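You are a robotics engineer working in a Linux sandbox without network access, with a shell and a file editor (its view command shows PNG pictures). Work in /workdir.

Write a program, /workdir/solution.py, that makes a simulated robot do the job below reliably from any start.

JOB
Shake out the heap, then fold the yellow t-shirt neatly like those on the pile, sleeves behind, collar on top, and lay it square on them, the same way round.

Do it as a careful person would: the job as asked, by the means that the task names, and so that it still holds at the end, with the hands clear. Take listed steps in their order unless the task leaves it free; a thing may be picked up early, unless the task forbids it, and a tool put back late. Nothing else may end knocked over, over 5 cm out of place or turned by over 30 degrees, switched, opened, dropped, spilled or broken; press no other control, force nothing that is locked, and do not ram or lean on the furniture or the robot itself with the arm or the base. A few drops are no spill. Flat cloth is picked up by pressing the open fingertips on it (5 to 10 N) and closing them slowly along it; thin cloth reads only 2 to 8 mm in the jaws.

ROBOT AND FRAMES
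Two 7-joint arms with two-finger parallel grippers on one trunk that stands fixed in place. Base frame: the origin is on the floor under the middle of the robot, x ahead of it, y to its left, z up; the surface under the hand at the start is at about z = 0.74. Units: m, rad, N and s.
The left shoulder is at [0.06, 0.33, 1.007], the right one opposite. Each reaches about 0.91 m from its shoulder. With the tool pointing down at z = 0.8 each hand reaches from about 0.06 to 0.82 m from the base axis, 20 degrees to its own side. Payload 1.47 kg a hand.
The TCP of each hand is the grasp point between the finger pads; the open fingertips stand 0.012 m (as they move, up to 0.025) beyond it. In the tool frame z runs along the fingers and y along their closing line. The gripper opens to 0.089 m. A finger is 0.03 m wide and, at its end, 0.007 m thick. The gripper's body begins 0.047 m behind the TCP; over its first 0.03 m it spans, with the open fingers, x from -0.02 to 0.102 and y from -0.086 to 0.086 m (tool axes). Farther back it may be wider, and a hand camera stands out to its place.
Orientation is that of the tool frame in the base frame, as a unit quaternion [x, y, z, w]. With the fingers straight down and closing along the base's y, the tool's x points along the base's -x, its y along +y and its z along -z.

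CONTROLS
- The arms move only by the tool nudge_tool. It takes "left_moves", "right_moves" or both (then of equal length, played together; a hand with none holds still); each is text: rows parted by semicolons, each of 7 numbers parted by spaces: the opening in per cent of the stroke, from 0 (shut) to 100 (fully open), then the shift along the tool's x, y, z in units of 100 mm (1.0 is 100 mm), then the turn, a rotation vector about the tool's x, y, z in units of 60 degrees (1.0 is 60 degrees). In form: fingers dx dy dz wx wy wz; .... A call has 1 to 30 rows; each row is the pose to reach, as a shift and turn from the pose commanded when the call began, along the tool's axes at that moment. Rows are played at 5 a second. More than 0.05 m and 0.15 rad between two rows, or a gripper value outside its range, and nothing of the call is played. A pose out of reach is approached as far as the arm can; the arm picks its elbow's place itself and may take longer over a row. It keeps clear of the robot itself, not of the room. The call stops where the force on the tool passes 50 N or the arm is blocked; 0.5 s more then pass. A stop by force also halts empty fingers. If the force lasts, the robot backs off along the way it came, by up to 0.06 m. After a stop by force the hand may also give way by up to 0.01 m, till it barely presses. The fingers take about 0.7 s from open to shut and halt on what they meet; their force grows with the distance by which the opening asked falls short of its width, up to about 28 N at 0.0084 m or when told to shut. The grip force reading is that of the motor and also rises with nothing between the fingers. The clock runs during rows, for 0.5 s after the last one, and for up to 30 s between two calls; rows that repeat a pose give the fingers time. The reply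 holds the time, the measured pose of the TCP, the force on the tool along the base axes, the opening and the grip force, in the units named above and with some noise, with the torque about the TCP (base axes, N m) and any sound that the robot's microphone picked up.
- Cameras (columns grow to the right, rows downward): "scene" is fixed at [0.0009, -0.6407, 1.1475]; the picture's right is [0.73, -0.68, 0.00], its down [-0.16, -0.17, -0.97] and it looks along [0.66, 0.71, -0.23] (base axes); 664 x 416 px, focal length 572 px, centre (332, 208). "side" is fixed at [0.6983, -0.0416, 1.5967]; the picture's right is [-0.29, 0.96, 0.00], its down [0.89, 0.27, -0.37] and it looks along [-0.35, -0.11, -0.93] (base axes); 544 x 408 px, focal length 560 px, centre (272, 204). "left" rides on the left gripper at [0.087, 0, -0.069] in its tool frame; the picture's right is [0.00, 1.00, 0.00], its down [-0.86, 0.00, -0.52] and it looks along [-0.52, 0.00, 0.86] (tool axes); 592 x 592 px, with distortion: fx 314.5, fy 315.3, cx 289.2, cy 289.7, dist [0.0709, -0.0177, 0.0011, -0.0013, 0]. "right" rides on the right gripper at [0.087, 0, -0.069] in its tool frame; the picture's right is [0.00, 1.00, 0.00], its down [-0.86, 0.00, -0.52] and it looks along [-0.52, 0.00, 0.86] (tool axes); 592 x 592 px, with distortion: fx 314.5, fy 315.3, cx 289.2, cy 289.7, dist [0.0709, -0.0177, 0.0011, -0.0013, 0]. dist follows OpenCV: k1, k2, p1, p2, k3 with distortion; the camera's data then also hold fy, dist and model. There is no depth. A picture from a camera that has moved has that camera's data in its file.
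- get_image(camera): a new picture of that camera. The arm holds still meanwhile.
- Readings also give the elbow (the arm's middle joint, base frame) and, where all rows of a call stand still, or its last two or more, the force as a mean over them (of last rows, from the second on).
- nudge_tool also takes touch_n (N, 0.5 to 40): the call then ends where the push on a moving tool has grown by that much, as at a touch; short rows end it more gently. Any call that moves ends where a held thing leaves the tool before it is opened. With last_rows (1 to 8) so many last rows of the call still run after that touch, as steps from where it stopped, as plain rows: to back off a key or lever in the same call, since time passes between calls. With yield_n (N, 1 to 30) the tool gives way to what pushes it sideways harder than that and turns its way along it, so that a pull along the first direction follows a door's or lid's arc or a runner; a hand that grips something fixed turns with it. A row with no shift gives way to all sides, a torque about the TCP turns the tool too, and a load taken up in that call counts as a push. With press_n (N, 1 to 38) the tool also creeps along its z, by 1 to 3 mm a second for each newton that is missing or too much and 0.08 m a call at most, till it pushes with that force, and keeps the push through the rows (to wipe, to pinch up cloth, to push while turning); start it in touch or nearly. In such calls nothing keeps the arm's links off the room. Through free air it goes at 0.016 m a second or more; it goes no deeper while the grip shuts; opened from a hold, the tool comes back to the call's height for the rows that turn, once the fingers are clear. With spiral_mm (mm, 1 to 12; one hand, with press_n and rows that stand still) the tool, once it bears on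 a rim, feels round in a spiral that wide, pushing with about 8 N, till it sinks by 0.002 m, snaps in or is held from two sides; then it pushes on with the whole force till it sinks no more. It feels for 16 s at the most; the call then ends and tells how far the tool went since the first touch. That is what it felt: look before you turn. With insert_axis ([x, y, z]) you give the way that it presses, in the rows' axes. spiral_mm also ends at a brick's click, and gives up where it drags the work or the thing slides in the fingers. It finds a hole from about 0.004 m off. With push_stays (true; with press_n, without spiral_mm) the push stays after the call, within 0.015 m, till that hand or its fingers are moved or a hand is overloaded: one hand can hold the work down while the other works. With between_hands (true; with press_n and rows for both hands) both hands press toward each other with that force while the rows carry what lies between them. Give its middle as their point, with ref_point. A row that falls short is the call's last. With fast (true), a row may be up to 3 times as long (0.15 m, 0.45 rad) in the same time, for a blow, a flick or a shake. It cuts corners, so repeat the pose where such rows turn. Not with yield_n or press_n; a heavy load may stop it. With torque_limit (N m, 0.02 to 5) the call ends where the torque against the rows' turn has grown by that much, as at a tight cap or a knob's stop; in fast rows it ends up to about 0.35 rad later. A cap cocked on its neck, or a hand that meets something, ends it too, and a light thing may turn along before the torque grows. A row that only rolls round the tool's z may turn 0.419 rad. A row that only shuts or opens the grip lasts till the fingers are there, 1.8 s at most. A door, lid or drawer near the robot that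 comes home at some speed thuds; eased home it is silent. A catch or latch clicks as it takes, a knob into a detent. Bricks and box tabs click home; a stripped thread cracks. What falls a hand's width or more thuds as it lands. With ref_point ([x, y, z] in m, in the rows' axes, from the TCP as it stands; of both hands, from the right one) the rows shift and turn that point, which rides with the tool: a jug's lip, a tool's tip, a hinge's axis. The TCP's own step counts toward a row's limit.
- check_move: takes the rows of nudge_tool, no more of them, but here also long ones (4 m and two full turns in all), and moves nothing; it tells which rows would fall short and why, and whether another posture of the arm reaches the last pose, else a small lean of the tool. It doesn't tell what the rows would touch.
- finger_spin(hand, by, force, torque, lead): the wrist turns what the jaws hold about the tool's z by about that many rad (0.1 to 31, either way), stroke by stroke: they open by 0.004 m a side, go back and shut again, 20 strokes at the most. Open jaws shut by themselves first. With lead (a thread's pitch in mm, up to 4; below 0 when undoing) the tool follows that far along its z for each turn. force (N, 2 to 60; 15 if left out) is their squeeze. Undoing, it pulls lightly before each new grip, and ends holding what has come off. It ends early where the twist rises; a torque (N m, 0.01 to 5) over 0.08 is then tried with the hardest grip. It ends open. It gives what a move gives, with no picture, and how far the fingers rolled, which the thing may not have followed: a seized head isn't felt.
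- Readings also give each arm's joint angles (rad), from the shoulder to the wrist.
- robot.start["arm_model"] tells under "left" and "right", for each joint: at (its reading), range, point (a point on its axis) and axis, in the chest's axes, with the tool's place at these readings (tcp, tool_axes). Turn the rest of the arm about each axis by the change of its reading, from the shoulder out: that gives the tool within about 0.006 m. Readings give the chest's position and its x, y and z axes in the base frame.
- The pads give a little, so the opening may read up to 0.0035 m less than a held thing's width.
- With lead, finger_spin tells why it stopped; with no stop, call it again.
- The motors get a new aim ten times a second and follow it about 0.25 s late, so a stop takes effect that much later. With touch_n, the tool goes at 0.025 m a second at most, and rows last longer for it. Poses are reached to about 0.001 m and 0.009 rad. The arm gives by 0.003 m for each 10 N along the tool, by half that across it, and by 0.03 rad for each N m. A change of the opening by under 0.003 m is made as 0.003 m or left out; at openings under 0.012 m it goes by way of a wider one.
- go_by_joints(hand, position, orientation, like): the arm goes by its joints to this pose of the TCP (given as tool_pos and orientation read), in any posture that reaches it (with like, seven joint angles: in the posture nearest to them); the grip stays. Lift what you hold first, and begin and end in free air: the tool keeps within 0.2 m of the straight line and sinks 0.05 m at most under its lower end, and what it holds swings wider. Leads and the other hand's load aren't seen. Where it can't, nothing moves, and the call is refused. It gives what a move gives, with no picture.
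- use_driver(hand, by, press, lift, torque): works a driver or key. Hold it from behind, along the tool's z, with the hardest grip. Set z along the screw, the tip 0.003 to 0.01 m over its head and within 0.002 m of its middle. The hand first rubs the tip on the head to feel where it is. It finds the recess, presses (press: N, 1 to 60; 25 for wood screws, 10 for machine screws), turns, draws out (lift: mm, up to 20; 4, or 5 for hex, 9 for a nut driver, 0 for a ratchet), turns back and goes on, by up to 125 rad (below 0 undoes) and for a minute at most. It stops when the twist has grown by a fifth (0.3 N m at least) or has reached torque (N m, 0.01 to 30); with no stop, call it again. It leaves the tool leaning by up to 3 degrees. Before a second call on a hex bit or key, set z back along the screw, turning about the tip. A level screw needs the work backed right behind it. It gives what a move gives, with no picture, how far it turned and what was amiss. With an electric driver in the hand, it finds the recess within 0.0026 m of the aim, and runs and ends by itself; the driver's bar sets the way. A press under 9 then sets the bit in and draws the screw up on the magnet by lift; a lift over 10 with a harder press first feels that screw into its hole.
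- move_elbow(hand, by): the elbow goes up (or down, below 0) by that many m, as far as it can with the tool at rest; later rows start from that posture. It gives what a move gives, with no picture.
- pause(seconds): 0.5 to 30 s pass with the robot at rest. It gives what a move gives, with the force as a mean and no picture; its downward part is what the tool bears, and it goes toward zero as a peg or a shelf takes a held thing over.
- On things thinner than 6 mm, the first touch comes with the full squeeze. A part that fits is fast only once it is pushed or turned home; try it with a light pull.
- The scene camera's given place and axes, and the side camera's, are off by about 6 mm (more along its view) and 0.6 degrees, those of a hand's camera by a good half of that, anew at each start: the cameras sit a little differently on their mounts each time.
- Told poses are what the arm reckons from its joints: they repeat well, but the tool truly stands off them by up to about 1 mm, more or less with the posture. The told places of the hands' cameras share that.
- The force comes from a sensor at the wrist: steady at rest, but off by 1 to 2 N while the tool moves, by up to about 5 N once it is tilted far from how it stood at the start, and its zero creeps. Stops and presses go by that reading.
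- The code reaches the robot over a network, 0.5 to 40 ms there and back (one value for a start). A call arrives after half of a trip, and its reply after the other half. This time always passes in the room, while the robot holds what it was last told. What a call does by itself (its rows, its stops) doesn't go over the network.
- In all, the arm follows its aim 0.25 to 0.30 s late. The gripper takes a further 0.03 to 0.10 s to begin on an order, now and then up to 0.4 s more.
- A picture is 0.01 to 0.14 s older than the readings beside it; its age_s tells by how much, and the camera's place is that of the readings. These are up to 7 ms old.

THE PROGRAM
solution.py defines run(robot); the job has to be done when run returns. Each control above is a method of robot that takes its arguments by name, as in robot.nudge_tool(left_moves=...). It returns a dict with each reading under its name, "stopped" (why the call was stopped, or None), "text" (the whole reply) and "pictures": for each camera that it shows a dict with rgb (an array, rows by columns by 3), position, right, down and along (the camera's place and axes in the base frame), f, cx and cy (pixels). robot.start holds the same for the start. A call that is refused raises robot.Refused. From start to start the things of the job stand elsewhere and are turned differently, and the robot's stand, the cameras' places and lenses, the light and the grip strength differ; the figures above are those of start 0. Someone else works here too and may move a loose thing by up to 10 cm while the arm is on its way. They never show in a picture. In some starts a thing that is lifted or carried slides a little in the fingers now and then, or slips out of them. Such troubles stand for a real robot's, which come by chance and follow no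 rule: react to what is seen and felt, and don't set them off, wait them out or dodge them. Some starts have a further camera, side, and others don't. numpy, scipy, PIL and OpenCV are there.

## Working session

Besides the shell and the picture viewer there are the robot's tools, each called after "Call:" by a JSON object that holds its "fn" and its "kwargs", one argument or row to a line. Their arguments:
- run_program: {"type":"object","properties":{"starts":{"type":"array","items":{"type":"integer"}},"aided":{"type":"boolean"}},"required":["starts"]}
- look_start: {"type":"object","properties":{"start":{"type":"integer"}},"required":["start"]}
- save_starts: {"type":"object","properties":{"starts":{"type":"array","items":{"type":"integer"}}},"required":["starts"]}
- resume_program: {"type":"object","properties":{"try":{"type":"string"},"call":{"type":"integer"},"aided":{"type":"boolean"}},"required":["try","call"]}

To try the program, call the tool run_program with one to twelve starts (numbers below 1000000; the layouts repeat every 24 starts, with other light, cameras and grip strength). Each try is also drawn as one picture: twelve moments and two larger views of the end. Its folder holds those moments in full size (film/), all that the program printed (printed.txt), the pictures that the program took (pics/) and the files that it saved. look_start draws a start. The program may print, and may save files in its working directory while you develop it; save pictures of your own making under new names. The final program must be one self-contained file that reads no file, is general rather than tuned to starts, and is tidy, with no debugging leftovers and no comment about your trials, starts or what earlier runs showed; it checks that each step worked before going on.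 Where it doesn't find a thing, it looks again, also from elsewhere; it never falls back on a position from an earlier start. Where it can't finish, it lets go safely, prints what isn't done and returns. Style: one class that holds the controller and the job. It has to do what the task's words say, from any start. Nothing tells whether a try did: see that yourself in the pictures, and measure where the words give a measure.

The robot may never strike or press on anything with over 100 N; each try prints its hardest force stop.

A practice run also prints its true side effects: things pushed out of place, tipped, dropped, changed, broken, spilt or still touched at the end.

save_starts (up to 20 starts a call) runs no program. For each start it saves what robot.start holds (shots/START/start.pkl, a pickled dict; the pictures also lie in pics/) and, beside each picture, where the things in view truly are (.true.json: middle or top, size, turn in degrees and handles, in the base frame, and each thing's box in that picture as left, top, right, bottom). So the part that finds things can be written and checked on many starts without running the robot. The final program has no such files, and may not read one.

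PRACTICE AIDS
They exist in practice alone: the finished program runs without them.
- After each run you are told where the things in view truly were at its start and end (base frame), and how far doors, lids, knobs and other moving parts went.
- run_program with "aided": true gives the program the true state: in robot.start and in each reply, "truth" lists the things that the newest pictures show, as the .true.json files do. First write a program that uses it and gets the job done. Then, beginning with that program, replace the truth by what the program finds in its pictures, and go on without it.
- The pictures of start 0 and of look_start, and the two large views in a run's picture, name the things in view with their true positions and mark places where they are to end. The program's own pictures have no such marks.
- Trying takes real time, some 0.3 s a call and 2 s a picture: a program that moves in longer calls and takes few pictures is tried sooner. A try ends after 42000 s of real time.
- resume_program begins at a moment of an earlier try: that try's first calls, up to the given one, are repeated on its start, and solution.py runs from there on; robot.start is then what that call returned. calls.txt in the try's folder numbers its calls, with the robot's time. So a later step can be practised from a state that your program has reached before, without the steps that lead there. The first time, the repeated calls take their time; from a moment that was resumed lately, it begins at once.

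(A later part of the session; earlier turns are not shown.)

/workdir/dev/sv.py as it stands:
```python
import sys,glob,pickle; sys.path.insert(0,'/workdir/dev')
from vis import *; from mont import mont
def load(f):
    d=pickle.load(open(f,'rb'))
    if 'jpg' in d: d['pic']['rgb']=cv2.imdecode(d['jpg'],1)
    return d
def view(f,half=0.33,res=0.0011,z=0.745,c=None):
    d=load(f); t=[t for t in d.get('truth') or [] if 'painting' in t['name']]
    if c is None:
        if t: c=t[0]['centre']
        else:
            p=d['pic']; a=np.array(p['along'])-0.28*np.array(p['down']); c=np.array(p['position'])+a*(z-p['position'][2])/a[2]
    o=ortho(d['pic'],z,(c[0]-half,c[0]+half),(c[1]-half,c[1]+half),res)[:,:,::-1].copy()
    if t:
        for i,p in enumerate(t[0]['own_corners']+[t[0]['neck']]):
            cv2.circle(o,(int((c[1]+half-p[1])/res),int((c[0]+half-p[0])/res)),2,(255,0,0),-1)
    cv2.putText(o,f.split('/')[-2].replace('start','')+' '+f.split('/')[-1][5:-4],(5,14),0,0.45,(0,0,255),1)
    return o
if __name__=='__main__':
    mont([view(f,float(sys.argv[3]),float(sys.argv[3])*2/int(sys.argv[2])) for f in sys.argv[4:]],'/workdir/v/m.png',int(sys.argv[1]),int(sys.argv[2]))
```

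```bash
cd /workdir; cat src/see.py
```

```text
    # ---- sight ----

    @staticmethod
    def to_cells(points):
        return (np.asarray(points, float) - ORIGIN) / CELL

    @staticmethod
    def disc(radius):
        return cv2.getStructuringElement(cv2.MORPH_ELLIPSE, (2 * round(radius / CELL) + 1,) * 2)

    def sample(self, layer, points):
        """The values of a plan view's layer at places on the table."""
        cells = np.rint(self.to_cells(points)).astype(int)
        return layer[np.clip(cells[..., 0], 0, GRID[0] - 1), np.clip(cells[..., 1], 0, GRID[1] - 1)]

    @staticmethod
    def places(mask):
        return ORIGIN + CELL * np.argwhere(mask)

    @staticmethod
    def outline(mask):
        contours, _ = cv2.findContours(mask.astype(np.uint8), cv2.RETR_EXTERNAL, cv2.CHAIN_APPROX_NONE)
        points = ORIGIN + CELL * max(contours, key=len)[:, 0, ::-1]
        return points if cv2.contourArea(points.astype(np.float32), True) > 0 else points[::-1]

    @staticmethod
    def blobs(mask, least_area):
        """The connected parts of a mask, the largest first."""
        count, labels, stats, _ = cv2.connectedComponentsWithStats(mask.astype(np.uint8))
        order = sorted(range(1, count), key=lambda label: -stats[label, cv2.CC_STAT_AREA])
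        return [labels == label for label in order if stats[label, cv2.CC_STAT_AREA] * CELL ** 2 >= least_area]

    def plan(self, picture, z):
        """A picture drawn onto the level z: its colours, what is in sight, and where cloth and print are."""
        x, y = np.meshgrid(*(ORIGIN[i] + CELL * np.arange(GRID[i]) for i in (0, 1)), indexing='ij')
        rays = np.stack([x, y, np.full(GRID, z)], -1) - picture['position']
        depth = np.maximum(rays @ picture['along'], 1e-3)
        a, b = (np.clip(rays @ picture[axis] / depth, -1.2, 1.2) for axis in ('right', 'down'))
        k1, k2, p1, p2, k3 = picture.get('dist', np.zeros(5))
        r2 = a * a + b * b
        gain = 1 + r2 * (k1 + r2 * (k2 + r2 * k3))
        u = picture['cx'] + picture['f'] * (a * gain + 2 * p1 * a * b + p2 * (r2 + 2 * a * a))
        v = picture['cy'] + picture.get('fy', picture['f']) * (b * gain + p1 * (r2 + 2 * b * b) + 2 * p2 * a * b)
        u, v = u.astype(np.float32), v.astype(np.float32)
        free = np.zeros(picture['rgb'].shape[:2], np.uint8)
        cv2.fillPoly(free, [np.int32(np.array(WINDOW) * free.shape[::-1])], 1)
        seen = cv2.remap(free, u, v, cv2.INTER_NEAREST) > 0
        raw = cv2.remap(cv2.GaussianBlur(picture['rgb'], (0, 0), 0.6), u, v, cv2.INTER_LINEAR).astype(np.float32)
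        top = seen & (x > self.near_edge + 0.005) & (y < self.left_edge - 0.005) & (x < FAR_EDGE)

        plain = raw[top & (raw[..., 2] > 0.65 * raw[..., 1]) & (raw.max(-1) < 170) & (raw.max(-1) > 40)]
        cast = np.median(plain / plain.mean(1, keepdims=True), axis=0) if len(plain) > 500 else np.ones(3)
        red, green, blue = np.moveaxis(raw / cast, -1, 0)
        light = (red + green) / 2
        tint = light - blue
        yellow = top & (tint > np.interp(light, [30, 100], [16, 26])) & (green > 0.7 * red) & (red > 0.85 * green)
        white = max(np.percentile(light[yellow], 99.5), 212) if yellow.any() else 255
        glaring = np.maximum(tint, -4) / 26 + (light - white + 42) / 30 > 1
        reds = (red - green > 16) & (green - blue < 0.6 * (red - green) + 8) & (light > 50)
        blues = (blue - red > 10) & (light > 50)
        near = [cv2.blur(np.float32(part), (15, 15)) > 0.1 for part in (reds, blues)]
        printed = cv2.morphologyEx(np.uint8((reds | blues) & near[0] & near[1] & top), cv2.MORPH_CLOSE, self.disc(0.012))
        printed = cv2.morphologyEx(printed, cv2.MORPH_OPEN, self.disc(0.004)) > 0
        cloth = cv2.morphologyEx(np.uint8((yellow | glaring | printed) & top), cv2.MORPH_OPEN, self.disc(0.002))
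        cloth |= cv2.dilate(cloth, self.disc(0.004)) & (light > 0.8 * white) & top
        cloth = cv2.morphologyEx(cloth, cv2.MORPH_CLOSE, self.disc(0.004))
        contours, _ = cv2.findContours(cloth, cv2.RETR_EXTERNAL, cv2.CHAIN_APPROX_SIMPLE)
        cv2.drawContours(cloth, contours, -1, 1, -1)
        return SimpleNamespace(grey=raw.mean(-1), seen=seen, top=top, cloth=cloth > 0, yellow=yellow & top,
                               printed=printed, eye=np.array(picture['position']), raw=raw)

    def table_edge(self, view, start, direction):
        """Going from a place along an axis, where the table top ends."""
        bare = view.seen & (cv2.dilate(np.uint8(cv2.morphologyEx(np.uint8(view.cloth), cv2.MORPH_OPEN, self.disc(0.008))
                                                & cv2.dilate(np.uint8(view.yellow), self.disc(0.01))), self.disc(0.016)) == 0)
        steps = np.arange(0.0, 0.7, CELL)
        band = start + steps[:, None, None] * direction + np.arange(-0.15, 0.15, CELL)[:, None] * self.across(direction)
        grey = np.ma.array(np.log(self.sample(view.grey, band) + 15), mask=~self.sample(bare, band))
        change = grey[2:] - grey[:-2]
        strength = np.where(change.count(1) > 40, np.abs(np.ma.median(change, axis=1).filled(0)), 0)
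        found = np.flatnonzero(strength > 0.13)
        return None if len(found) == 0 else start + steps[found[0] + 1] * direction

    def extent(self, mask, start, direction, offsets, share=50):
        """How far a mask runs from a line across the direction: a percentile over rays."""
        steps = np.arange(0.0, 0.6, CELL / 2)
        rays = start + steps[:, None, None] * direction + np.asarray(offsets)[:, None] * self.across(direction)
        return np.percentile(steps[np.argmin(self.sample(mask, rays), axis=0)], share)

    def find_pile(self, view):
        """The folded shirts in a view: middle, way to the collar, width and length, and the print's middle."""
        found = []
        for patch in self.blobs(view.printed, 0.004):
            middle, sides, degrees = cv2.minAreaRect(self.places(patch).astype(np.float32))
            if min(sides) < 0.7 * max(sides):
                continue
            middle = np.array(middle)
            ways = [self.heading(np.radians(degrees + 90 * quarter)) for quarter in range(4)]
            rays = np.linspace(-0.03, 0.03, 13)
            up = -min(ways, key=lambda way: self.extent(view.cloth, middle, way, rays, 30))
            for _ in range(2):
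                edges = [[self.extent(view.cloth, middle + along * up, side * self.across(up), [0.0])
                          for along in np.linspace(-0.03, 0.11, 15)] for side in (1, -1)]
                slopes = [side * (edge[i + 7] - edge[i]) / 0.07 for side, edge in zip((1, -1), edges) for i in range(8)]
                up = self.heading(self.bearing(up) + np.clip(np.median(slopes), -0.06, 0.06))
            left, right = np.percentile(edges, 30, axis=1)
            fold = self.extent(view.cloth, middle, -up, rays, 30)
            collar = self.extent(view.cloth, middle, up, np.linspace(-0.065, 0.065, 27), 85)
            width, length = 2 * min(left, right) + min(abs(left - right), 0.004), fold + collar
            centre = middle + (collar - fold) / 2 * up
            rim = centre + [sign * (length / 2 + 0.008) * up + side * (width / 2 + 0.008) * self.across(up)
                            for sign in (1, -1) for side in (1, -1)]
            if 0.14 < width < 0.26 and width < length < 0.3 and self.sample(view.top, rim).all():
                found.append(SimpleNamespace(centre=centre, up=up, width=width, length=length, mark=middle))
        return found

    def pile_corners(self, margin=0.0):
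        pile = self.pile
        return np.array([pile.centre + along * (pile.length / 2 + margin) * pile.up
                         + side * (pile.width / 2 + margin) * self.across(pile.up)
                         for along, side in ((1, 1), (-1, 1), (-1, -1), (1, -1))])

    def pile_distance(self, points):
        """How far places are from the pile's side; below 0 inside it."""
        pile = self.pile
        beyond = (np.abs((np.asarray(points) - pile.centre) @ np.c_[pile.up, self.across(pile.up)])
                  - [pile.length / 2 + 0.008, pile.width / 2 + 0.008])
        return np.linalg.norm(np.maximum(beyond, 0), axis=-1) + np.minimum(beyond.max(-1), 0)

    def find_shirt(self, view):
        """The loose shirt in a view, as a mask, and whether all of it is in sight."""
        corners = self.pile_corners(0.014)
        shadow = view.eye[:2] + (corners - view.eye[:2]) * (view.eye[2] - TABLE) / (view.eye[2] - self.pile_top)
        hull = cv2.convexHull(np.int32(self.to_cells(np.r_[corners, shadow])[:, ::-1]))
        rest = np.uint8(view.cloth)
        cv2.fillConvexPoly(rest, hull, 0)
        rest = cv2.morphologyEx(rest, cv2.MORPH_OPEN, self.disc(0.002))
        unseen = cv2.dilate(np.uint8(~view.seen), self.disc(0.004)) > 0
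        for mask in self.blobs(rest, 0.018):
            if view.yellow[mask].mean() > 0.15 and self.places(mask)[:, 1].mean() > self.pile.centre[1] - 0.1:
                return mask, (mask & unseen).sum() <= 20
        return None, False

    def corners(self, mask):
        """The sharp outer corners of an outline: place, way out and sharpness of each."""
        points = self.outline(mask)
        ahead, behind = np.roll(points, -12, 0) - points, points - np.roll(points, 12, 0)
        turn = np.arctan2(behind[:, 0] * ahead[:, 1] - behind[:, 1] * ahead[:, 0], (behind * ahead).sum(1))
        peaks = (turn > 0.45) & (turn >= np.max([np.roll(turn, shift) for shift in range(-7, 8)], axis=0))
        return [SimpleNamespace(place=points[i], out=self.unit(self.unit(behind[i]) - self.unit(ahead[i])), turn=turn[i])
                for i in np.flatnonzero(peaks)]

    @staticmethod
    def in_frame(frame, along, side=0.0):
        """Places given along the shirt and to its left."""
        left = np.array([-frame.up[1], frame.up[0]])
        return frame.origin + np.multiply.outer(along, frame.up) + np.multiply.outer(side, left)

    def to_frame(self, frame, points):
        return (np.asarray(points) - frame.origin) @ np.c_[frame.up, self.across(frame.up)]

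    def find_hem(self, mask):
        """The frame at the middle of the hem: a straight edge, square to two long straight sides."""
        best, found = 0.8, None
        for first, second in itertools.permutations(self.corners(mask), 2):
            half = np.linalg.norm(second.place - first.place) / 2
            if not 0.13 < half < 0.185:
                continue
            frame = SimpleNamespace(origin=(first.place + second.place) / 2, half=half,
                                    up=self.across(self.unit(second.place - first.place)))
            along, side = np.linspace(0.02, 0.14, 15), np.linspace(-1, 1, 15) * (half - 0.025)
            inside = self.sample(mask, self.in_frame(frame, *np.meshgrid(along, side))).mean()
            outside = [self.sample(mask, self.in_frame(frame, *places)).mean() for places in
                       ((np.full(15, -0.022), side), (along, half + 0.028), (along, -half - 0.028))]
            score = inside - max(outside) - 2 * abs(half - 0.158)
            if score > best:
                best, found = score, frame
        return found

    def square_up(self, mask, frame, start, end):
        """The frame set midway between the cloth's sides, as they run from start to end, and on its near edge."""
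        along = np.linspace(start, end, 21)
        left, right = (np.array([self.extent(mask, place, side * self.across(frame.up), [0.0])
                                 for place in self.in_frame(frame, along)]) for side in (1, -1))
        slope, offset = np.polyfit(along, (left - right) / 2, 1)
        half = np.median(left + right) / 2
        middle = self.in_frame(frame, along[10], offset + slope * along[10])
        up = self.heading(self.bearing(frame.up) + np.arctan(slope))
        rays = np.linspace(-0.7, 0.7, 21) * half
        back, ahead = self.extent(mask, middle, -up, rays), self.extent(mask, middle, up, rays, 90)
        return SimpleNamespace(origin=middle - back * up, up=up, half=half, length=back + ahead)

    def farthest(self, mask, frame, way, start=-1.0, end=1.0):
        """The point of the outline, between start and end along the frame, that lies farthest this way."""
        points = self.to_frame(frame, self.outline(mask))
        points = points[(points[:, 0] > start) & (points[:, 0] < end)]
        return points[np.argmax(points @ way)]

    def find_packet(self, mask, up):
        """The frame at the middle of the folded shirt's fold. The collar is at the end that is least straight."""
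        middle, _, degrees = cv2.minAreaRect(self.places(mask).astype(np.float32))
        middle = np.array(middle)

        def collar_likeness(way):
            ends = [self.extent(mask, middle, way, [offset]) for offset in np.linspace(-0.085, 0.085, 18)]
            dip = min(max(ends[:6]), max(ends[-6:])) - np.mean(ends[7:11])
            return dip + 0.004 * way @ up
        up = max((self.heading(np.radians(degrees + 90 * quarter)) for quarter in range(4)), key=collar_likeness)
        return self.square_up(mask, SimpleNamespace(origin=middle, up=up), -0.08, 0.06)

    def offset(self, first, second, place):
        """How far the cloth round a place is shifted in the second view against the first."""
        shared = cv2.erode(np.uint8(first.top & second.top), self.disc(0.03)) > 0
        rim = cv2.morphologyEx(np.uint8(first.cloth), cv2.MORPH_GRADIENT, self.disc(0.024)) > 0
        points = self.places(shared & rim)
        points = points[np.linalg.norm(points - place, axis=1) < 0.3]
        cloth = self.sample(first.cloth, points)
        shifts = CELL * np.array(list(itertools.product(range(-13, 14), repeat=2)))
        misfit = [(self.sample(second.cloth, points + shift) != cloth).sum() + 300 * np.linalg.norm(shift) for shift in shifts]
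        return shifts[np.argmin(misfit)]
```

```bash
cd /workdir; cat src/job.py src/tail.py
```

```text
    # ---- looking ----

    def picture(self, hand):
        """A picture from a hand's camera, with the camera's known error taken out."""
        picture = self.robot.get_image(camera=hand)['pictures'][hand]
        error = self.camera_error[hand] * np.exp(1j * self.aim[hand][3])
        return {**picture, 'position': np.array(picture['position']) - [error.real, error.imag, 0.0]}

    def view_from(self, hand, place, height, lean, z, yaw=0.0):
        other = HANDS[hand == 'left']
        self.travel({other: self.parked(other), hand: self.viewpoint(hand, place, height, lean, yaw)}, 2)
        return self.plan(self.picture(hand), z)

    def calibrate(self, hand, place, height, z):
        """Find a camera's error: it turns with the hand, while flat cloth seen from one place stays where it is."""
        views, turns = [], []
        for roll in (-1.2, 1.2):
            views.append(self.view_from(hand, place, height, 0.25, z, self.bearing(self.outward(hand, place)) + SIDE[hand] * roll))
            turns.append(np.exp(1j * self.aim[hand][3]))
        self.camera_error[hand] += complex(*self.offset(*views, place)) / (turns[1] - turns[0])

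    def parked(self, hand):
        """A pose out of the way of the other hand and its camera."""
        y = SIDE[hand] * max(0.36, SIDE[hand] * self.area.origin[1] + 0.55)
        return self.pose(hand, (0.36, np.clip(y, -0.7, 0.85)), 1.08, SIDE[hand] * 0.4, opening=100.0)

    def travel(self, goals, dwell=0):
        """Rise clear of the things on the table, then go to these poses, the hands in their order."""
        low = {hand: self.shifted(hand, UP * (HOVER - self.aim[hand][2])) for hand in goals if self.aim[hand][2] < HOVER - 0.03}
        if low:
            self.move(low, QUICK)
        for hand, goal in goals.items():
            if np.linalg.norm((goal - self.aim[hand])[:4]) > 0.05:
                self.swing(hand, goal)
        return self.move(goals, QUICK, dwell)

    def survey(self):
        self.travel({hand: self.viewpoint(hand, (0.53, SIDE[hand] * 0.24), 1.33, 0.47) for hand in HANDS}, 3)
        pictures = {hand: self.picture(hand) for hand in HANDS}
        self.left_edge = self.table_edge(self.plan(pictures['left'], TABLE), np.array([0.6, 0.1]), np.array([0, 1.0]))[1]
        self.near_edge = self.table_edge(self.plan(pictures['right'], TABLE), np.array([0.45, -0.24]), np.array([-1.0, 0]))[0]
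        piles = [(abs(pile.centre[1] - picture['position'][1]), pile) for picture in pictures.values()
                 for pile in self.find_pile(self.plan(picture, self.pile_top))]
        self.pile = min(piles, key=lambda item: item[0])[1]
        self.area = self.choose_area()
        masks = [self.find_shirt(self.plan(picture, TABLE + 0.005))[0] for picture in pictures.values()]
        masks = [mask for mask in masks if mask is not None]
        return self.places(max(masks, key=np.sum)).mean(0) if masks else self.in_frame(self.area, 0.25)

    def choose_area(self):
        """Where the shirt is best spread: on the table, clear of the pile and in reach of both hands."""
        along = np.array([0.0, 0.0, 0.27, 0.27, 0.33, 0.33, 0.42, 0.42, 0.15, 0.15])
        side = np.array([0.19, -0.19, 0.22, -0.22, 0.255, -0.255, 0.14, -0.14, 0.17, -0.17])
        best, area = np.inf, None
        for x, y, angle in itertools.product(np.arange(0.03, 0.13, 0.02), np.arange(0.14, 0.42, 0.01), np.arange(-0.4, 0.41, 0.05)):
            frame = SimpleNamespace(origin=np.array([self.near_edge + x, self.left_edge - y]), up=self.heading(angle))
            rim = self.in_frame(frame, along, side)
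            room = np.r_[rim[:, 0] - self.near_edge - 0.025, self.left_edge - rim[:, 1], self.pile_distance(rim) - 0.01]
            far = max(np.linalg.norm(self.in_frame(frame, 0.45, SIDE[hand] * 0.15) - SHOULDER[hand][:2]) for hand in HANDS)
            cost = (10 * np.maximum(-room, 0).sum() + 0.6 * np.maximum(0.02 - room, 0).sum() + 0.12 * abs(angle)
                    + 0.3 * max(far - 0.72, 0) + 4 * max(far - 0.87, 0) + 0.5 * max(0.33 - frame.origin[0], 0))
            if cost < best:
                best, area = cost, frame
        return area

    def look(self, place=None, height=1.3, lean=0.52):
        """Look down with the left hand's camera until all of the shirt is in sight; the shirt as a mask."""
        place = self.in_frame(self.area, 0.1) if place is None else place
        for attempt in range(4):
            self.view = self.view_from('left', place, height, lean, TABLE + 0.005)
            mask, whole = self.find_shirt(self.view)
            if whole:
                return mask
            place = self.survey() if mask is None else self.places(mask).mean(0)
            height, lean = min(height + 0.05 * attempt, 1.36), 0.28
        raise RuntimeError('the shirt is not in sight')

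    def look_at_pile(self):
        """Measure the pile's place anew, from straight above."""
        for attempt in range(4):
            piles = self.find_pile(self.view_from('right', self.pile.centre, 1.2 + 0.04 * attempt, 0.25, self.pile_top))
            if piles:
                pile = min(piles, key=lambda pile: np.linalg.norm(pile.centre - self.pile.centre))
                moved = np.linalg.norm(pile.centre - self.pile.centre)
                self.pile.centre, self.pile.up, self.pile.mark = pile.centre, pile.up, pile.mark
                if moved < 0.04:
                    return
        raise RuntimeError('the pile is not in sight')

    # ---- handling cloth ----

    def grip(self, hand, spot, out, camera=None, anchor=1.0, splay=(0.0, 0.0), roll_limit=2.1, opening=50.0, tilt=0.0):
        """The pose that sets a hand on the cloth for a pinch, and what that pose costs.

        The jaws close along the way out over the cloth's edge and meet at the spot; with an anchor of 1 the inner
        finger stays where it is. Where the arm must lean to get there, it leans about the closing line, which is
        turned as far as that takes.
        """
        outward = self.outward(hand, spot)
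        camera = outward if camera is None else camera
        for turn, extra in sorted(itertools.product(np.linspace(-1.5, 1.5, 21), np.arange(0, 0.75, 0.03)),
                                  key=lambda pair: abs(pair[0]) + 2 * pair[1]):
            line = self.heading(self.bearing(out) + turn)
            normal = self.across(line)
            rolls = [self.wrap(self.bearing(sign * normal) - self.bearing(outward)) for sign in (1, -1)]
            yaw = max((self.bearing(outward) + roll for roll in rolls if abs(roll) < roll_limit),
                      key=lambda yaw: self.heading(yaw) @ camera)
            lean = np.clip(normal @ splay + extra * np.sign(normal @ outward), -0.75, 0.75)
            pose = self.pose(hand, spot + anchor * line * (opening - 6) * STROKE / 2, TABLE + 0.015 * np.sin(abs(lean)),
                             yaw, lean * normal - tilt * line, opening)
            best = SimpleNamespace(pose=pose, spot=spot, line=line, anchor=anchor, cost=abs(turn) + 2 * extra)
            if self.stretch(hand, pose) <= ARM:
                return best
        best.cost = 9.0
        return best

    def grips_side_by_side(self, frame, half, goal, opening, tilt=0.0):
        """Pinches for both hands close together, to be carried to the goal; at most one camera faces the other hand."""
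        def roll(hand):
            return max(abs(self.bearing(end.up) + SIDE[hand] * np.pi / 2
                           - self.bearing(self.outward(hand, self.in_frame(end, 0.0, SIDE[hand] * half)))) for end in (frame, goal))
        inward = max(HANDS, key=roll) if max(map(roll, HANDS)) > 2.2 else None
        self.splay = {hand: self.P['splay'] + 0.1 * (hand == inward) for hand in HANDS}
        grips = {}
        for hand in HANDS:
            aside = SIDE[hand] * self.across(frame.up)
            grips[hand] = self.grip(hand, frame.origin + half * aside, -frame.up, -aside if hand == inward else aside,
                                    splay=-self.splay[hand] * aside, roll_limit=2.8, opening=opening, tilt=tilt)
        self.facing = {hand: SIDE[hand] * np.pi / 2 * (-1 if hand == inward else 1) for hand in HANDS}
        return grips

    def clearance(self, grip):
        """How far the fingers of a pinch stay from the pile."""
        reach = grip.pose[6] * STROKE / 2 + 0.018
        rim = [grip.pose[:2] + a * reach * grip.line + b * 0.016 * self.across(grip.line)
               for a in (-1, -0.5, 0, 0.5, 1) for b in (-1, 1)]
        return self.pile_distance(rim).min()

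    def holds(self, hand):
        return 0.0012 < self.reading[hand + '_finger_gap'] < 0.016

    def press(self, hands, force):
        """Lower the fingertips until they bear on what is under them."""
        for _ in range(5):
            self.play({hand: [self.aim[hand]] * 4 for hand in hands}, press_n=force)
            if all(self.reading[hand + '_force'][2] > 0.65 * force for hand in hands):
                return True
        return False

    def pinch(self, grips, thickness=0.0):
        """Press the open fingertips on the cloth and close them slowly along it; False, with open jaws, at a miss."""
        def raised(height):
            return {hand: grip.pose + np.r_[UP * height, 0, 0, 0, 0] for hand, grip in grips.items()}
        idle = {hand: self.parked(hand) for hand in HANDS if hand not in grips}
        if not (self.travel({**idle, **raised(HOVER - TABLE)}) and self.move(raised(0.01 + thickness))):
            return False
        self.press(list(grips), 7)
        count = int(max(grip.pose[6] for grip in grips.values()) / 5)
        rows = {hand: [self.shifted(hand, np.r_[-grip.anchor * (grip.pose[6] - max(opening, 6)) * STROKE / 2 * grip.line, 0.0], opening)
                       for opening in [*np.linspace(grip.pose[6], 14, count)[1:], 0.0]] for hand, grip in grips.items()}
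        if self.play(rows, press_n=7) and all(self.holds(hand) for hand in grips):
            return True
        self.let_go(list(grips))
        return False

    def carry(self, ways, speed=0.22, dwell=0):
        """Move with the cloth, which has to stay in the jaws."""
        self.move(ways, speed, dwell)
        if not all(self.holds(hand) for hand in ways):
            raise RuntimeError('the shirt slipped out of the fingers')

    def let_go(self, hands, away=(0.0, 0.0), opening=32.0):
        self.move({hand: [self.shifted(hand, opening=opening), self.shifted(hand, np.r_[away, 0.004], opening),
                          self.shifted(hand, np.r_[away, 0.05], opening)] for hand in hands}, 0.15)

    def pair(self, frame, half, points):
        """Waypoints for both hands, side by side along a frame: place, height and, if given, forward lean."""
        left = self.across(frame.up)
        return {hand: [self.pose(hand, self.in_frame(frame, along, SIDE[hand] * half), z, self.bearing(frame.up) + self.facing[hand],
                                 sum(lean) * frame.up - SIDE[hand] * self.splay[hand] * left)
                       for along, z, *lean in points] for hand in HANDS}

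    def hold_square_to(self, up):
        """Note how the hands stand to the cloth that they hold far apart."""
        self.facing = {hand: self.aim[hand][3] - self.bearing(up) for hand in HANDS}
        self.splay = dict.fromkeys(HANDS, 0.0)

    def shake(self, half, along, z):
        self.carry(self.pair(self.area, half, [(along, z - 0.07), (along, z), (along, z - 0.07), (along, z)]), 0.65, 2)

    # ---- the job ----

    def corner_grip(self, hand, corner, line):
        options = []
        for inset, aside, turn in itertools.product((0.02, 0.03, 0.04), (0, -0.5, 0.5), (0, 0.4, -0.4, 0.8, -0.8, 1.2, -1.2, 1.57)):
            spot = corner.place - inset * self.heading(self.bearing(corner.out) + aside)
            grip = self.grip(hand, spot, self.heading(self.bearing(line) + turn), corner.out, anchor=0.0)
            grip.cost += 40 * (inset - 0.02) + 0.5 * abs(aside) + 0.4 * abs(turn) + 300 * max(0.008 - self.clearance(grip), 0)
            options.append(grip)
            if grip.cost < 0.01:
                break
        return min(options, key=lambda grip: grip.cost)

    def shake_by_corners(self, mask):
        pair = max(itertools.combinations(self.corners(mask), 2),
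                   key=lambda two: np.linalg.norm(two[0].place - two[1].place) + 0.02 * (two[0].turn + two[1].turn))
        left, right = sorted(pair, key=lambda corner: -corner.place[1])
        ahead = -self.across(self.unit(left.place - right.place))
        if not self.pinch({'left': self.corner_grip('left', left, ahead), 'right': self.corner_grip('right', right, ahead)}):
            return False
        area = self.area
        self.hold_square_to(ahead)
        self.carry({hand: [self.shifted(hand, UP * 0.1)] + way for hand, way in self.pair(area, 0.2, [(0.12, 1.15)]).items()})
        self.move(self.pair(area, 0.28, [(0.12, 1.15)]), 0.025, touch_n=2.5)
        half = np.linalg.norm(self.aim['left'][:2] - self.aim['right'][:2]) / 2 - 0.008
        self.shake(half, 0.12, 1.15)
        self.carry(self.pair(area, half, [(0.0, 1.1), (0.0, 1.04), (0.14, 0.89), (0.26, 0.8), (0.34, 0.765)]))
        self.let_go(HANDS)
        return True

    def shake_by_hem(self, mask, hem):
        grips = {}
        for hand in HANDS:
            along, side = self.farthest(mask, hem, [-1, SIDE[hand]])
            grips[hand] = self.grip(hand, self.in_frame(hem, along + 0.022, side - SIDE[hand] * 0.018), -hem.up,
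                                    SIDE[hand] * self.across(hem.up))
        if not self.pinch(grips):
            return False
        area = self.area
        half = np.linalg.norm(self.aim['left'][:2] - self.aim['right'][:2]) / 2
        self.hold_square_to(hem.up)
        self.carry(self.pair(area, half, [(0.1, 0.9), (0.25, 1.26)]))
        self.shake(half, 0.25, 1.26)
        self.carry(self.pair(area, half, [(0.46, 1.22)]))
        self.carry(self.pair(area, half, [(0.46, 1.16), (0.29, 0.97), (0.12, 0.81), (0.05, 0.765), (0.024, 0.752)]), self.P['fling'])
        self.let_go(HANDS, -0.01 * area.up)
        return True

    def fold_over(self, spot, target):
        """With the hand that is better placed, pinch the cloth's edge at a spot and lay it over to the target."""
        out = self.unit(spot - target)
        grips = {hand: self.grip(hand, spot, out) for hand in HANDS}

        def awkward(hand):
            distances = [np.linalg.norm(place - SHOULDER[hand][:2]) for place in (spot, target)]
            return grips[hand].cost + max(distances) + 8 * max(0.31 - distances[0], 0)
        hand = min(HANDS, key=awkward)
        if self.pinch({hand: grips[hand]}):
            start = self.aim[hand]
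            span = np.linalg.norm(target - spot)
            self.move({hand: [self.pose(hand, start[:2] + share * (target - start[:2]), TABLE + 0.014 + rise * span, lean=start[4:6])
                              for share, rise in ARC]}, 0.16)
            self.let_go([hand], -0.008 * out)

    def fold_side(self, shirt, side, along, line, flat):
        """Fold one side of the shirt over a line along it, by the edge that lay at this place when it was flat.

        Earlier folds swing the cloth round the neck; the edge is taken where it is now and laid as from where it was.
        """
        aside = side * self.across(shirt.up)
        rays = [-0.008, 0.0, 0.008]
        edge = self.in_frame(shirt, along) + self.extent(flat, self.in_frame(shirt, along), aside, rays) * aside
        sleeve = along > shirt.length / 2
        pivot = self.in_frame(shirt, 0.86 * shirt.length if sleeve else along, side * 0.06)
        for attempt in range(4):
            if self.extent(self.mask, self.in_frame(shirt, along), aside, rays) < line + 0.03:
                return
            swing = self.shoulder_angle(self.mask, shirt, pivot, side) - self.shoulder_angle(flat, shirt, pivot, side)
            way = self.heading(self.bearing(edge - pivot) + side * np.clip(swing, 0, 0.35) * sleeve * self.P['swing'])
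            reach = self.extent(self.mask, pivot, way, rays) - 0.023 - 0.005 * attempt
            was = self.to_frame(shirt, pivot + reach * self.unit(edge - pivot))
            self.fold_over(pivot + reach * way, self.in_frame(shirt, was[0], 2 * side * line - was[1]))
            self.mask = self.look()
        raise RuntimeError('a side would not fold')

    def shoulder_angle(self, mask, shirt, pivot, side):
        """The angle from the way to the collar, at which a circle round the pivot meets the shoulder."""
        angles = np.arange(0.6, 2.4, 0.01)
        circle = pivot + 0.115 * self.heading(self.bearing(shirt.up) + side * angles).T
        return angles[np.argmax(self.sample(mask, circle))]

    def fold_sides(self, shirt):
        half, flat = self.pile.width / 2 - 0.003, self.mask
        for along in (0.024, self.P['sleeve'] * shirt.length):
            for side in (-1, 1):
                self.robot.tag = ('hem%d' if along < 0.1 else 'side%d') % side
                self.fold_side(shirt, side, along, half, flat)

    def fold_half(self, strip):
        """With both hands, lay the hem onto the shoulders."""
        start, end = 0.022, strip.length - self.P['short'] - 0.022
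        corners = [self.farthest(self.mask, strip, [-1, SIDE[hand]], end=0.05) for hand in HANDS]
        half = max((corners[0][1] - corners[1][1]) / 2 - 0.024, 0.064)
        hem = SimpleNamespace(origin=self.in_frame(strip, start, (corners[0][1] + corners[1][1]) / 2), up=strip.up)
        goal = SimpleNamespace(origin=self.in_frame(strip, end), up=strip.up)
        if not self.pinch(self.grips_side_by_side(hem, half, goal, 50.0), 0.004):
            return False
        span = end - start
        self.carry(self.pair(strip, half, [(start + share * span, TABLE + 0.024 + 1.1 * rise * span) for share, rise in ARC]), 0.16)
        self.let_go(HANDS, 0.015 * strip.up)
        return True

    def turning_place(self):
        """Where the packet's middle is to lie once it is turned: clear of the pile and in reach of both hands."""
        best, place = np.inf, None
        for along, side, turn in itertools.product(np.arange(0.14, 0.35, 0.02), np.arange(-0.16, 0.17, 0.02), np.arange(-0.4, 0.41, 0.1)):
            frame = SimpleNamespace(origin=self.in_frame(self.area, along, side), up=self.heading(self.bearing(self.area.up) + turn))
            room = np.array([frame.origin[0] - self.near_edge, self.left_edge - frame.origin[1], self.pile_distance(frame.origin)]) - 0.17
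            distances = np.array([np.linalg.norm(self.in_frame(frame, -0.08, SIDE[hand] * 0.065) - SHOULDER[hand][:2]) for hand in HANDS])
            cost = (10 * np.maximum(-room, 0).sum() + 2 * np.maximum(np.abs(distances - 0.53) - 0.16, 0).sum() + 0.3 * abs(side)
                    + 0.3 * abs(along - 0.32) + 0.03 * abs(self.wrap(self.bearing(frame.up) - self.bearing(self.pile.up))) + 0.06 * abs(turn))
            if cost < best:
                best, place = cost, frame
        return place

    def spin(self, packet, goal):
        """Turn the packet on the table, under the open fingertips of one hand, until its collar is near."""
        start, end = self.in_frame(packet, packet.length / 2), goal.origin
        hand = min(HANDS, key=lambda hand: max(abs(np.linalg.norm(place - SHOULDER[hand][:2]) - 0.5) for place in (start, end)))
        turn = self.wrap(self.bearing(-goal.up) - self.bearing(packet.up)) * 1.05
        middle = np.mean([self.bearing(self.outward(hand, place)) for place in (start, end)])
        base = self.bearing(packet.up) + self.P['phase']
        yaw = min((base + half * np.pi for half in range(-2, 3)), key=lambda yaw: abs(yaw + turn / 2 - middle))
        yaw = np.clip(yaw + turn / 2 - middle, abs(turn) / 2 - ROLL + 0.2, ROLL - 0.2 - abs(turn) / 2) + middle - turn / 2
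        other = HANDS[hand == 'left']
        self.travel({other: self.parked(other), hand: self.pose(hand, start, HOVER, yaw, opening=100.0)})
        self.move({hand: self.pose(hand, start, TABLE + 0.02)}, 0.12)
        self.press([hand], self.P['press'])
        self.move({hand: self.pose(hand, end, self.aim[hand][2], yaw + turn)}, 0.05, press_n=self.P['press'])
        self.move({hand: self.shifted(hand, UP * 0.06)}, 0.12)

    def stack(self, packet):
        """Take the packet by its open end with both hands and lay it on the pile, turning it over."""
        pile, top = self.pile, self.pile_top
        half, catch = 0.064, self.P['catch']
        middle = self.in_frame(packet, packet.length / 2)
        ends = [packet.length / 2 + self.extent(self.mask, middle, packet.up, side * np.linspace(half - 0.012, half + 0.008, 7))
                for side in (-1, 1)]
        left, right = (self.in_frame(packet, end - catch, side * half) for end, side in zip(ends, (-1, 1)))
        end = SimpleNamespace(origin=(left + right) / 2, up=-self.across(self.unit(left - right)))
        goal = SimpleNamespace(origin=pile.centre - packet.length / 2 * pile.up, up=pile.up)
        print('ends', ends, packet.length)
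        if not self.pinch(self.grips_side_by_side(end, half, goal, 22 + catch / STROKE, self.P['tilt']), 0.008):
            return False
        drop = np.mean(ends) - catch
        self.carry(self.pair(end, half, [(0.015, 0.79), (0.06, 0.89), (0.11, top + drop + 0.05)]), 0.18)
        self.carry(self.pair(goal, half, [(-0.004, top + drop + 0.04)]), 0.2, 4)
        self.hook()
        way = [(-0.02, 0.95), (0.25, 0.85), (0.55, 0.66), (0.82, 0.4), (1.0, self.P['low'])]
        self.carry(self.pair(goal, half, [(along * drop, top + height * drop) for along, height in way]), 0.12)
        self.hook()
        self.let_go(HANDS, 0.02 * pile.up, 36.0)
        return True

    def slide(self, start, end, turn, force):
        """Shift and turn the packet on the pile under the right hand's open fingertips."""
        yaw = self.bearing(self.pile.up)
        self.travel({'left': self.parked('left'), 'right': self.pose('right', start, HOVER + 0.02, yaw, opening=100.0)})
        self.move({'right': self.pose('right', start, self.pile_top + 0.022)}, 0.12)
        self.press(['right'], force)
        self.move({'right': self.pose('right', end, self.aim['right'][2], yaw + turn)}, 0.03, press_n=force)
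        self.move({'right': self.shifted('right', UP * 0.06)}, 0.12)


def run(robot):
    ShirtFolder(robot).work()
```

```bash
cd /workdir; cat dev/devbase.py; cat dev/st2.py; cat dev/hang.py; cat dev/pt.py; ls runs/015_start24 runs/015_start24/pics | head -80; tail -40 runs/015_start24/calls.txt
```

```text
import pickle, time, sys, traceback
LOG=open('log.txt','a')
def print(*a,**k):
    LOG.write('  print: '+' '.join(map(str,a))+'\n'); LOG.flush()
def f3(v): return '['+' '.join('%.3f'%x for x in np.ravel(v))+']'
class Spy:
    def __init__(s,robot):
        s.r=robot; s.start=robot.start; s.Refused=robot.Refused; s.n=0; s.t=robot.start.get('t',0); s.t0=time.time(); s.last=robot.start; s.truth=robot.start.get('truth'); s.tag=''
    def log(s,*a): LOG.write('[%d %.1f|%.0f] '%(s.n,s.t,time.time()-s.t0)+' '.join(map(str,a))+'\n'); LOG.flush()
    def note(s,name,r,kw):
        s.n+=1; s.t=r.get('t',s.t); s.last=r
        hs=[h for h in HANDS if kw.get(h+'_moves') or kw.get('hand')==h] or HANDS
        s.log('  .',name[:5],len((kw.get('left_moves') or kw.get('right_moves') or '').split(';')),{k:v for k,v in kw.items() if 'moves' not in k} or '',
              *['%s%s F%s g%.4f/%.0f q(%s)'%(h[0].upper(),f3(r[h+'_tool_pos']),r[h+'_force'],r[h+'_finger_gap'],r[h+'_grip_force'],' '.join('%.1f'%x for x in r[h+'_joint angles'])) for h in hs])
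        for l in r['text'].split('\n'):
            if not l.startswith(('left_','right_','t:','chest','left joints','right joints')): s.log('  >>',l[:230])
        return r
    def nudge_tool(s,**kw): return s.note('nudge',s.r.nudge_tool(**kw),kw)
    def pause(s,**kw): return s.note('pause',s.r.pause(**kw),kw)
    def __getattr__(s,name):
        def call(**kw):
            try: r=getattr(s.r,name)(**kw)
            except s.Refused as e: s.n+=1; s.log('  >> refused',name,kw.get('hand'),str(e)[:200]); raise
            return s.note(name,r,{k:(f3(v) if isinstance(v,list) else v) for k,v in kw.items() if k not in('orientation','position')})
        return call
    def get_image(s,camera):
        r=s.r.get_image(camera=camera); s.n+=1; s.truth=r.get('truth')
        t=[q for q in s.truth or [] if 'painting' in q['name']]
        s.log('  pic',camera,s.tag,*([f3(t[0]['own_corners']),f3(t[0]['neck']),t[0]['lies_open'],t[0]['top_z'],f3(np.array(t[0]['corners'])[:,:2])] if t else []),*([f3([*q['centre'],q['yaw']]) for q in s.truth or [] if 'folded' in q['name']] if s.tag in('pile','end','slid') else []))
        p={k:v for k,v in r['pictures'][camera].items() if k!='rgb'}
        pickle.dump({'pic':p,'cam':camera,'tag':s.tag,'n':s.n,'jpg':cv2.imencode('.png',r['pictures'][camera]['rgb'])[1],'state':{k:v for k,v in s.last.items() if k not in('pictures','arm_model')},'truth':s.truth},open('shot_%03d_%s_%s.pkl'%(s.n,camera,s.tag),'wb'))
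        return r
def run(robot):
    spy=Spy(robot)
    try: Dev(spy).work()
    except Exception as e:
        traceback.print_exc(file=LOG); sys.stdout.write('ERR '+repr(e)[:200]+'\n')
    spy.log('end'); LOG.flush()
# usage: st2.py run px half tags(comma; last shot of each, or tag#k) starts...  -> one row per start
import sys,glob,re; sys.path.insert(0,'/workdir/dev')
from sv import *
run,px,half,tags=sys.argv[1],int(sys.argv[2]),float(sys.argv[3]),sys.argv[4].split(',')
cols=int(sys.argv[5])
ds=[f'/workdir/runs/{run}_start{n}' for n in sys.argv[6:]] or sorted(glob.glob(f'/workdir/runs/{run}_*'),key=lambda d:int(re.findall(r'\d+$',d)[0]))
ims=[]
for d in ds:
    for t in tags:
        t,_,k=t.partition('#'); fs=[f for f in sorted(glob.glob(d+'/shot*_%s.pkl'%t)) if 'scene' not in f and '_side_' not in f]
        if len(fs)<=int(k or 0): ims.append(np.zeros((px,px,3),np.uint8)); continue
        f=fs[int(k or -1)]; q=load(f); c=None
        tr=[t for t in q.get('truth') or [] if 'painting' in t['name']]
        if tr: P=np.array(tr[0]['own_corners']+[tr[0]['neck']]); c=(P.min(0)+P.max(0))/2 if half>0.22 else tr[0]['centre']
        elif q.get('focus') is not None: c=q['focus']
        ims.append(view(f,half,2*half/px,0.795 if t=='end' else 0.745,c))
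mont(ims,'/workdir/v/m.png',cols,px)
import sys,glob,pickle,cv2,numpy as np
run=sys.argv[1]; starts=sys.argv[2:]
rows=[]
for n in starts:
    fs=sorted(glob.glob(f'/workdir/runs/{run}_start{n}/shot*scene*.pkl'))[-3:]
    ims=[]
    for f in fs:
        q=pickle.load(open(f,'rb')); im=cv2.imdecode(q['jpg'],1)[...,::-1]; p=q['pic']
        c=(np.array(q['state']['left_tool_pos'])+q['state']['right_tool_pos'])/2
        if not ims:
            c[2]=0.9; r=c-p['position']; d=r@p['along']; u=p['cx']+p['f']*(r@p['right'])/d; v=p['cy']+p['f']*(r@p['down'])/d; w=p['f']*0.24/d
        M=np.array([[165/w,0,165-165/w*(u+0.2*w)],[0,165/w,140-165/w*v]])
        o=cv2.warpAffine(np.ascontiguousarray(im),M,(330,280),flags=cv2.INTER_CUBIC)
        cv2.putText(o,n+' '+q['tag'],(3,14),0,0.5,(0,0,255),1); ims.append(o)
    while len(ims)<3: ims.append(np.zeros((280,330,3),np.uint8))
    rows.append(np.hstack(ims))
cv2.imwrite('/workdir/v/m.png',np.vstack(rows))
import sys,glob,os,time; sys.path.insert(0,'/workdir/dev')
from sv import *
src=''.join(open('/workdir/src/%s.py'%p).read() for p in ('head','motion','see','job') if os.path.exists('/workdir/src/%s.py'%p))
G={}; exec(compile(src,'all','exec'),G); SF=G['ShirtFolder']; CELL=G['CELL']; ORIGIN=G['ORIGIN']
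def blank():
    s=SF.__new__(SF); s.near_edge,s.left_edge=0.0,1.0; s.pile=None; s.pile_top=0.782; return s
def draw(v,box=(0.15,1.0,-0.8,0.8),pts=(),polys=(),label='',scale=1):
    im=np.uint8(v.raw)[:,:,::-1].copy(); im[~v.seen]//=4
    im=cv2.resize(im,None,fx=scale,fy=scale,interpolation=cv2.INTER_LINEAR)
    for m,c in((v.cloth,(255,0,0)),(v.printed,(0,160,0))):
        m=cv2.resize(np.uint8(m),None,fx=scale,fy=scale,interpolation=cv2.INTER_NEAREST)
        cv2.drawContours(im,cv2.findContours(m,cv2.RETR_LIST,cv2.CHAIN_APPROX_NONE)[0],-1,c,1)
    px=lambda p:np.int32(np.rint(((np.asarray(p)[...,:2]-ORIGIN)/CELL+0.5)*scale-0.5))[...,::-1]
    for p in pts: cv2.circle(im,tuple(map(int,px(p))),3,(0,0,255),-1)
    for p in polys: cv2.polylines(im,[px(np.array(p)).copy()],True,(0,0,255),1)
    a,b=px([box[0],box[2]]),px([box[1],box[3]]); im=im[max(a[1],0):b[1],max(a[0],0):b[0]][::-1,::-1].copy()
    cv2.putText(im,label,(5,16),0,0.5,(0,0,255),1); return im
def rect(p): 
    n=SF.across(p.up); return [p.centre+a*p.up*p.length/2+b*n*p.width/2 for a,b in((1,1),(1,-1),(-1,-1),(-1,1))]
runs/015_start24:
calls.txt
film
film.png
log.txt
pics
printed.txt
shot_004_left_over.pkl
shot_005_right_over.pkl
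shot_009_right_calr.pkl
shot_012_right_calr.pkl
shot_015_right_calr.pkl
shot_019_left_heap.pkl
shot_035_left_cal.pkl
shot_038_left_cal.pkl
shot_041_left_lay1.pkl
shot_058_left_lay2.pkl
shot_061_left_lay2.pkl
shot_074_left_hem-1.pkl
shot_077_left_hem-1.pkl
shot_088_left_hem1.pkl
shot_101_left_side-1.pkl
shot_112_left_side1.pkl
shot_126_left_half.pkl
shot_139_left_turned.pkl
shot_143_right_pile.pkl
shot_154_scene_hang.pkl
shot_156_scene_hang.pkl
shot_161_right_end.pkl
shot_162_scene_end.pkl
shot_175_right_slid.pkl
solution.py

runs/015_start24/pics:
000_left.json
000_left.png
000_right.json
000_right.png
000_scene.json
000_scene.png
000_side.json
000_side.png
005_left.json
005_left.png
006_right.json
006_right.png
011_right.json
011_right.png
015_right.json
015_right.png
018_right.json
018_right.png
023_left.json
023_left.png
045_left.json
045_left.png
049_left.json
049_left.png
052_left.json
052_left.png
075_left.json
075_left.png
078_left.json
078_left.png
094_left.json
094_left.png
097_left.json
097_left.png
110_left.json
110_left.png
126_left.json
126_left.png
139_left.json
139_left.png
155_left.json
155_left.png
170_left.json
170_left.png
174_right.json
174_right.png
135 241.2 s nudge_tool
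136 242.8 s nudge_tool
137 247.2 s go_by_joints
138 248.4 s nudge_tool
139 248.4 s get_image
140 250.9 s go_by_joints
141 252.2 s go_by_joints
142 253.4 s nudge_tool
143 253.4 s get_image
144 255.7 s go_by_joints
145 258.1 s nudge_tool
146 260.1 s nudge_tool
147 261.5 s nudge_tool
148 262.8 s nudge_tool
149 264.2 s nudge_tool
150 267.5 s nudge_tool
151 270.1 s nudge_tool
152 273.5 s nudge_tool
153 273.5 s get_image
154 277.2 s nudge_tool
155 277.3 s get_image
156 279.1 s nudge_tool
157 282.4 s go_by_joints
158 284.9 s go_by_joints
159 286.1 s nudge_tool
160 286.1 s get_image
161 286.3 s get_image
162 287.8 s go_by_joints
163 288.5 s nudge_tool
164 289.9 s nudge_tool
165 291.2 s nudge_tool
166 292.6 s nudge_tool
167 294.0 s nudge_tool
168 295.4 s nudge_tool
169 296.7 s nudge_tool
170 298.3 s nudge_tool
171 299.5 s nudge_tool
172 301.7 s go_by_joints
173 302.9 s nudge_tool
174 302.9 s get_image
```

```bash
cd /workdir; python3 dev/st2.py 015 260 0.2 'half,turned,end' 6 24 27 36 38 44 29 2>&1 | tail -3
```

```text
(no output)
```

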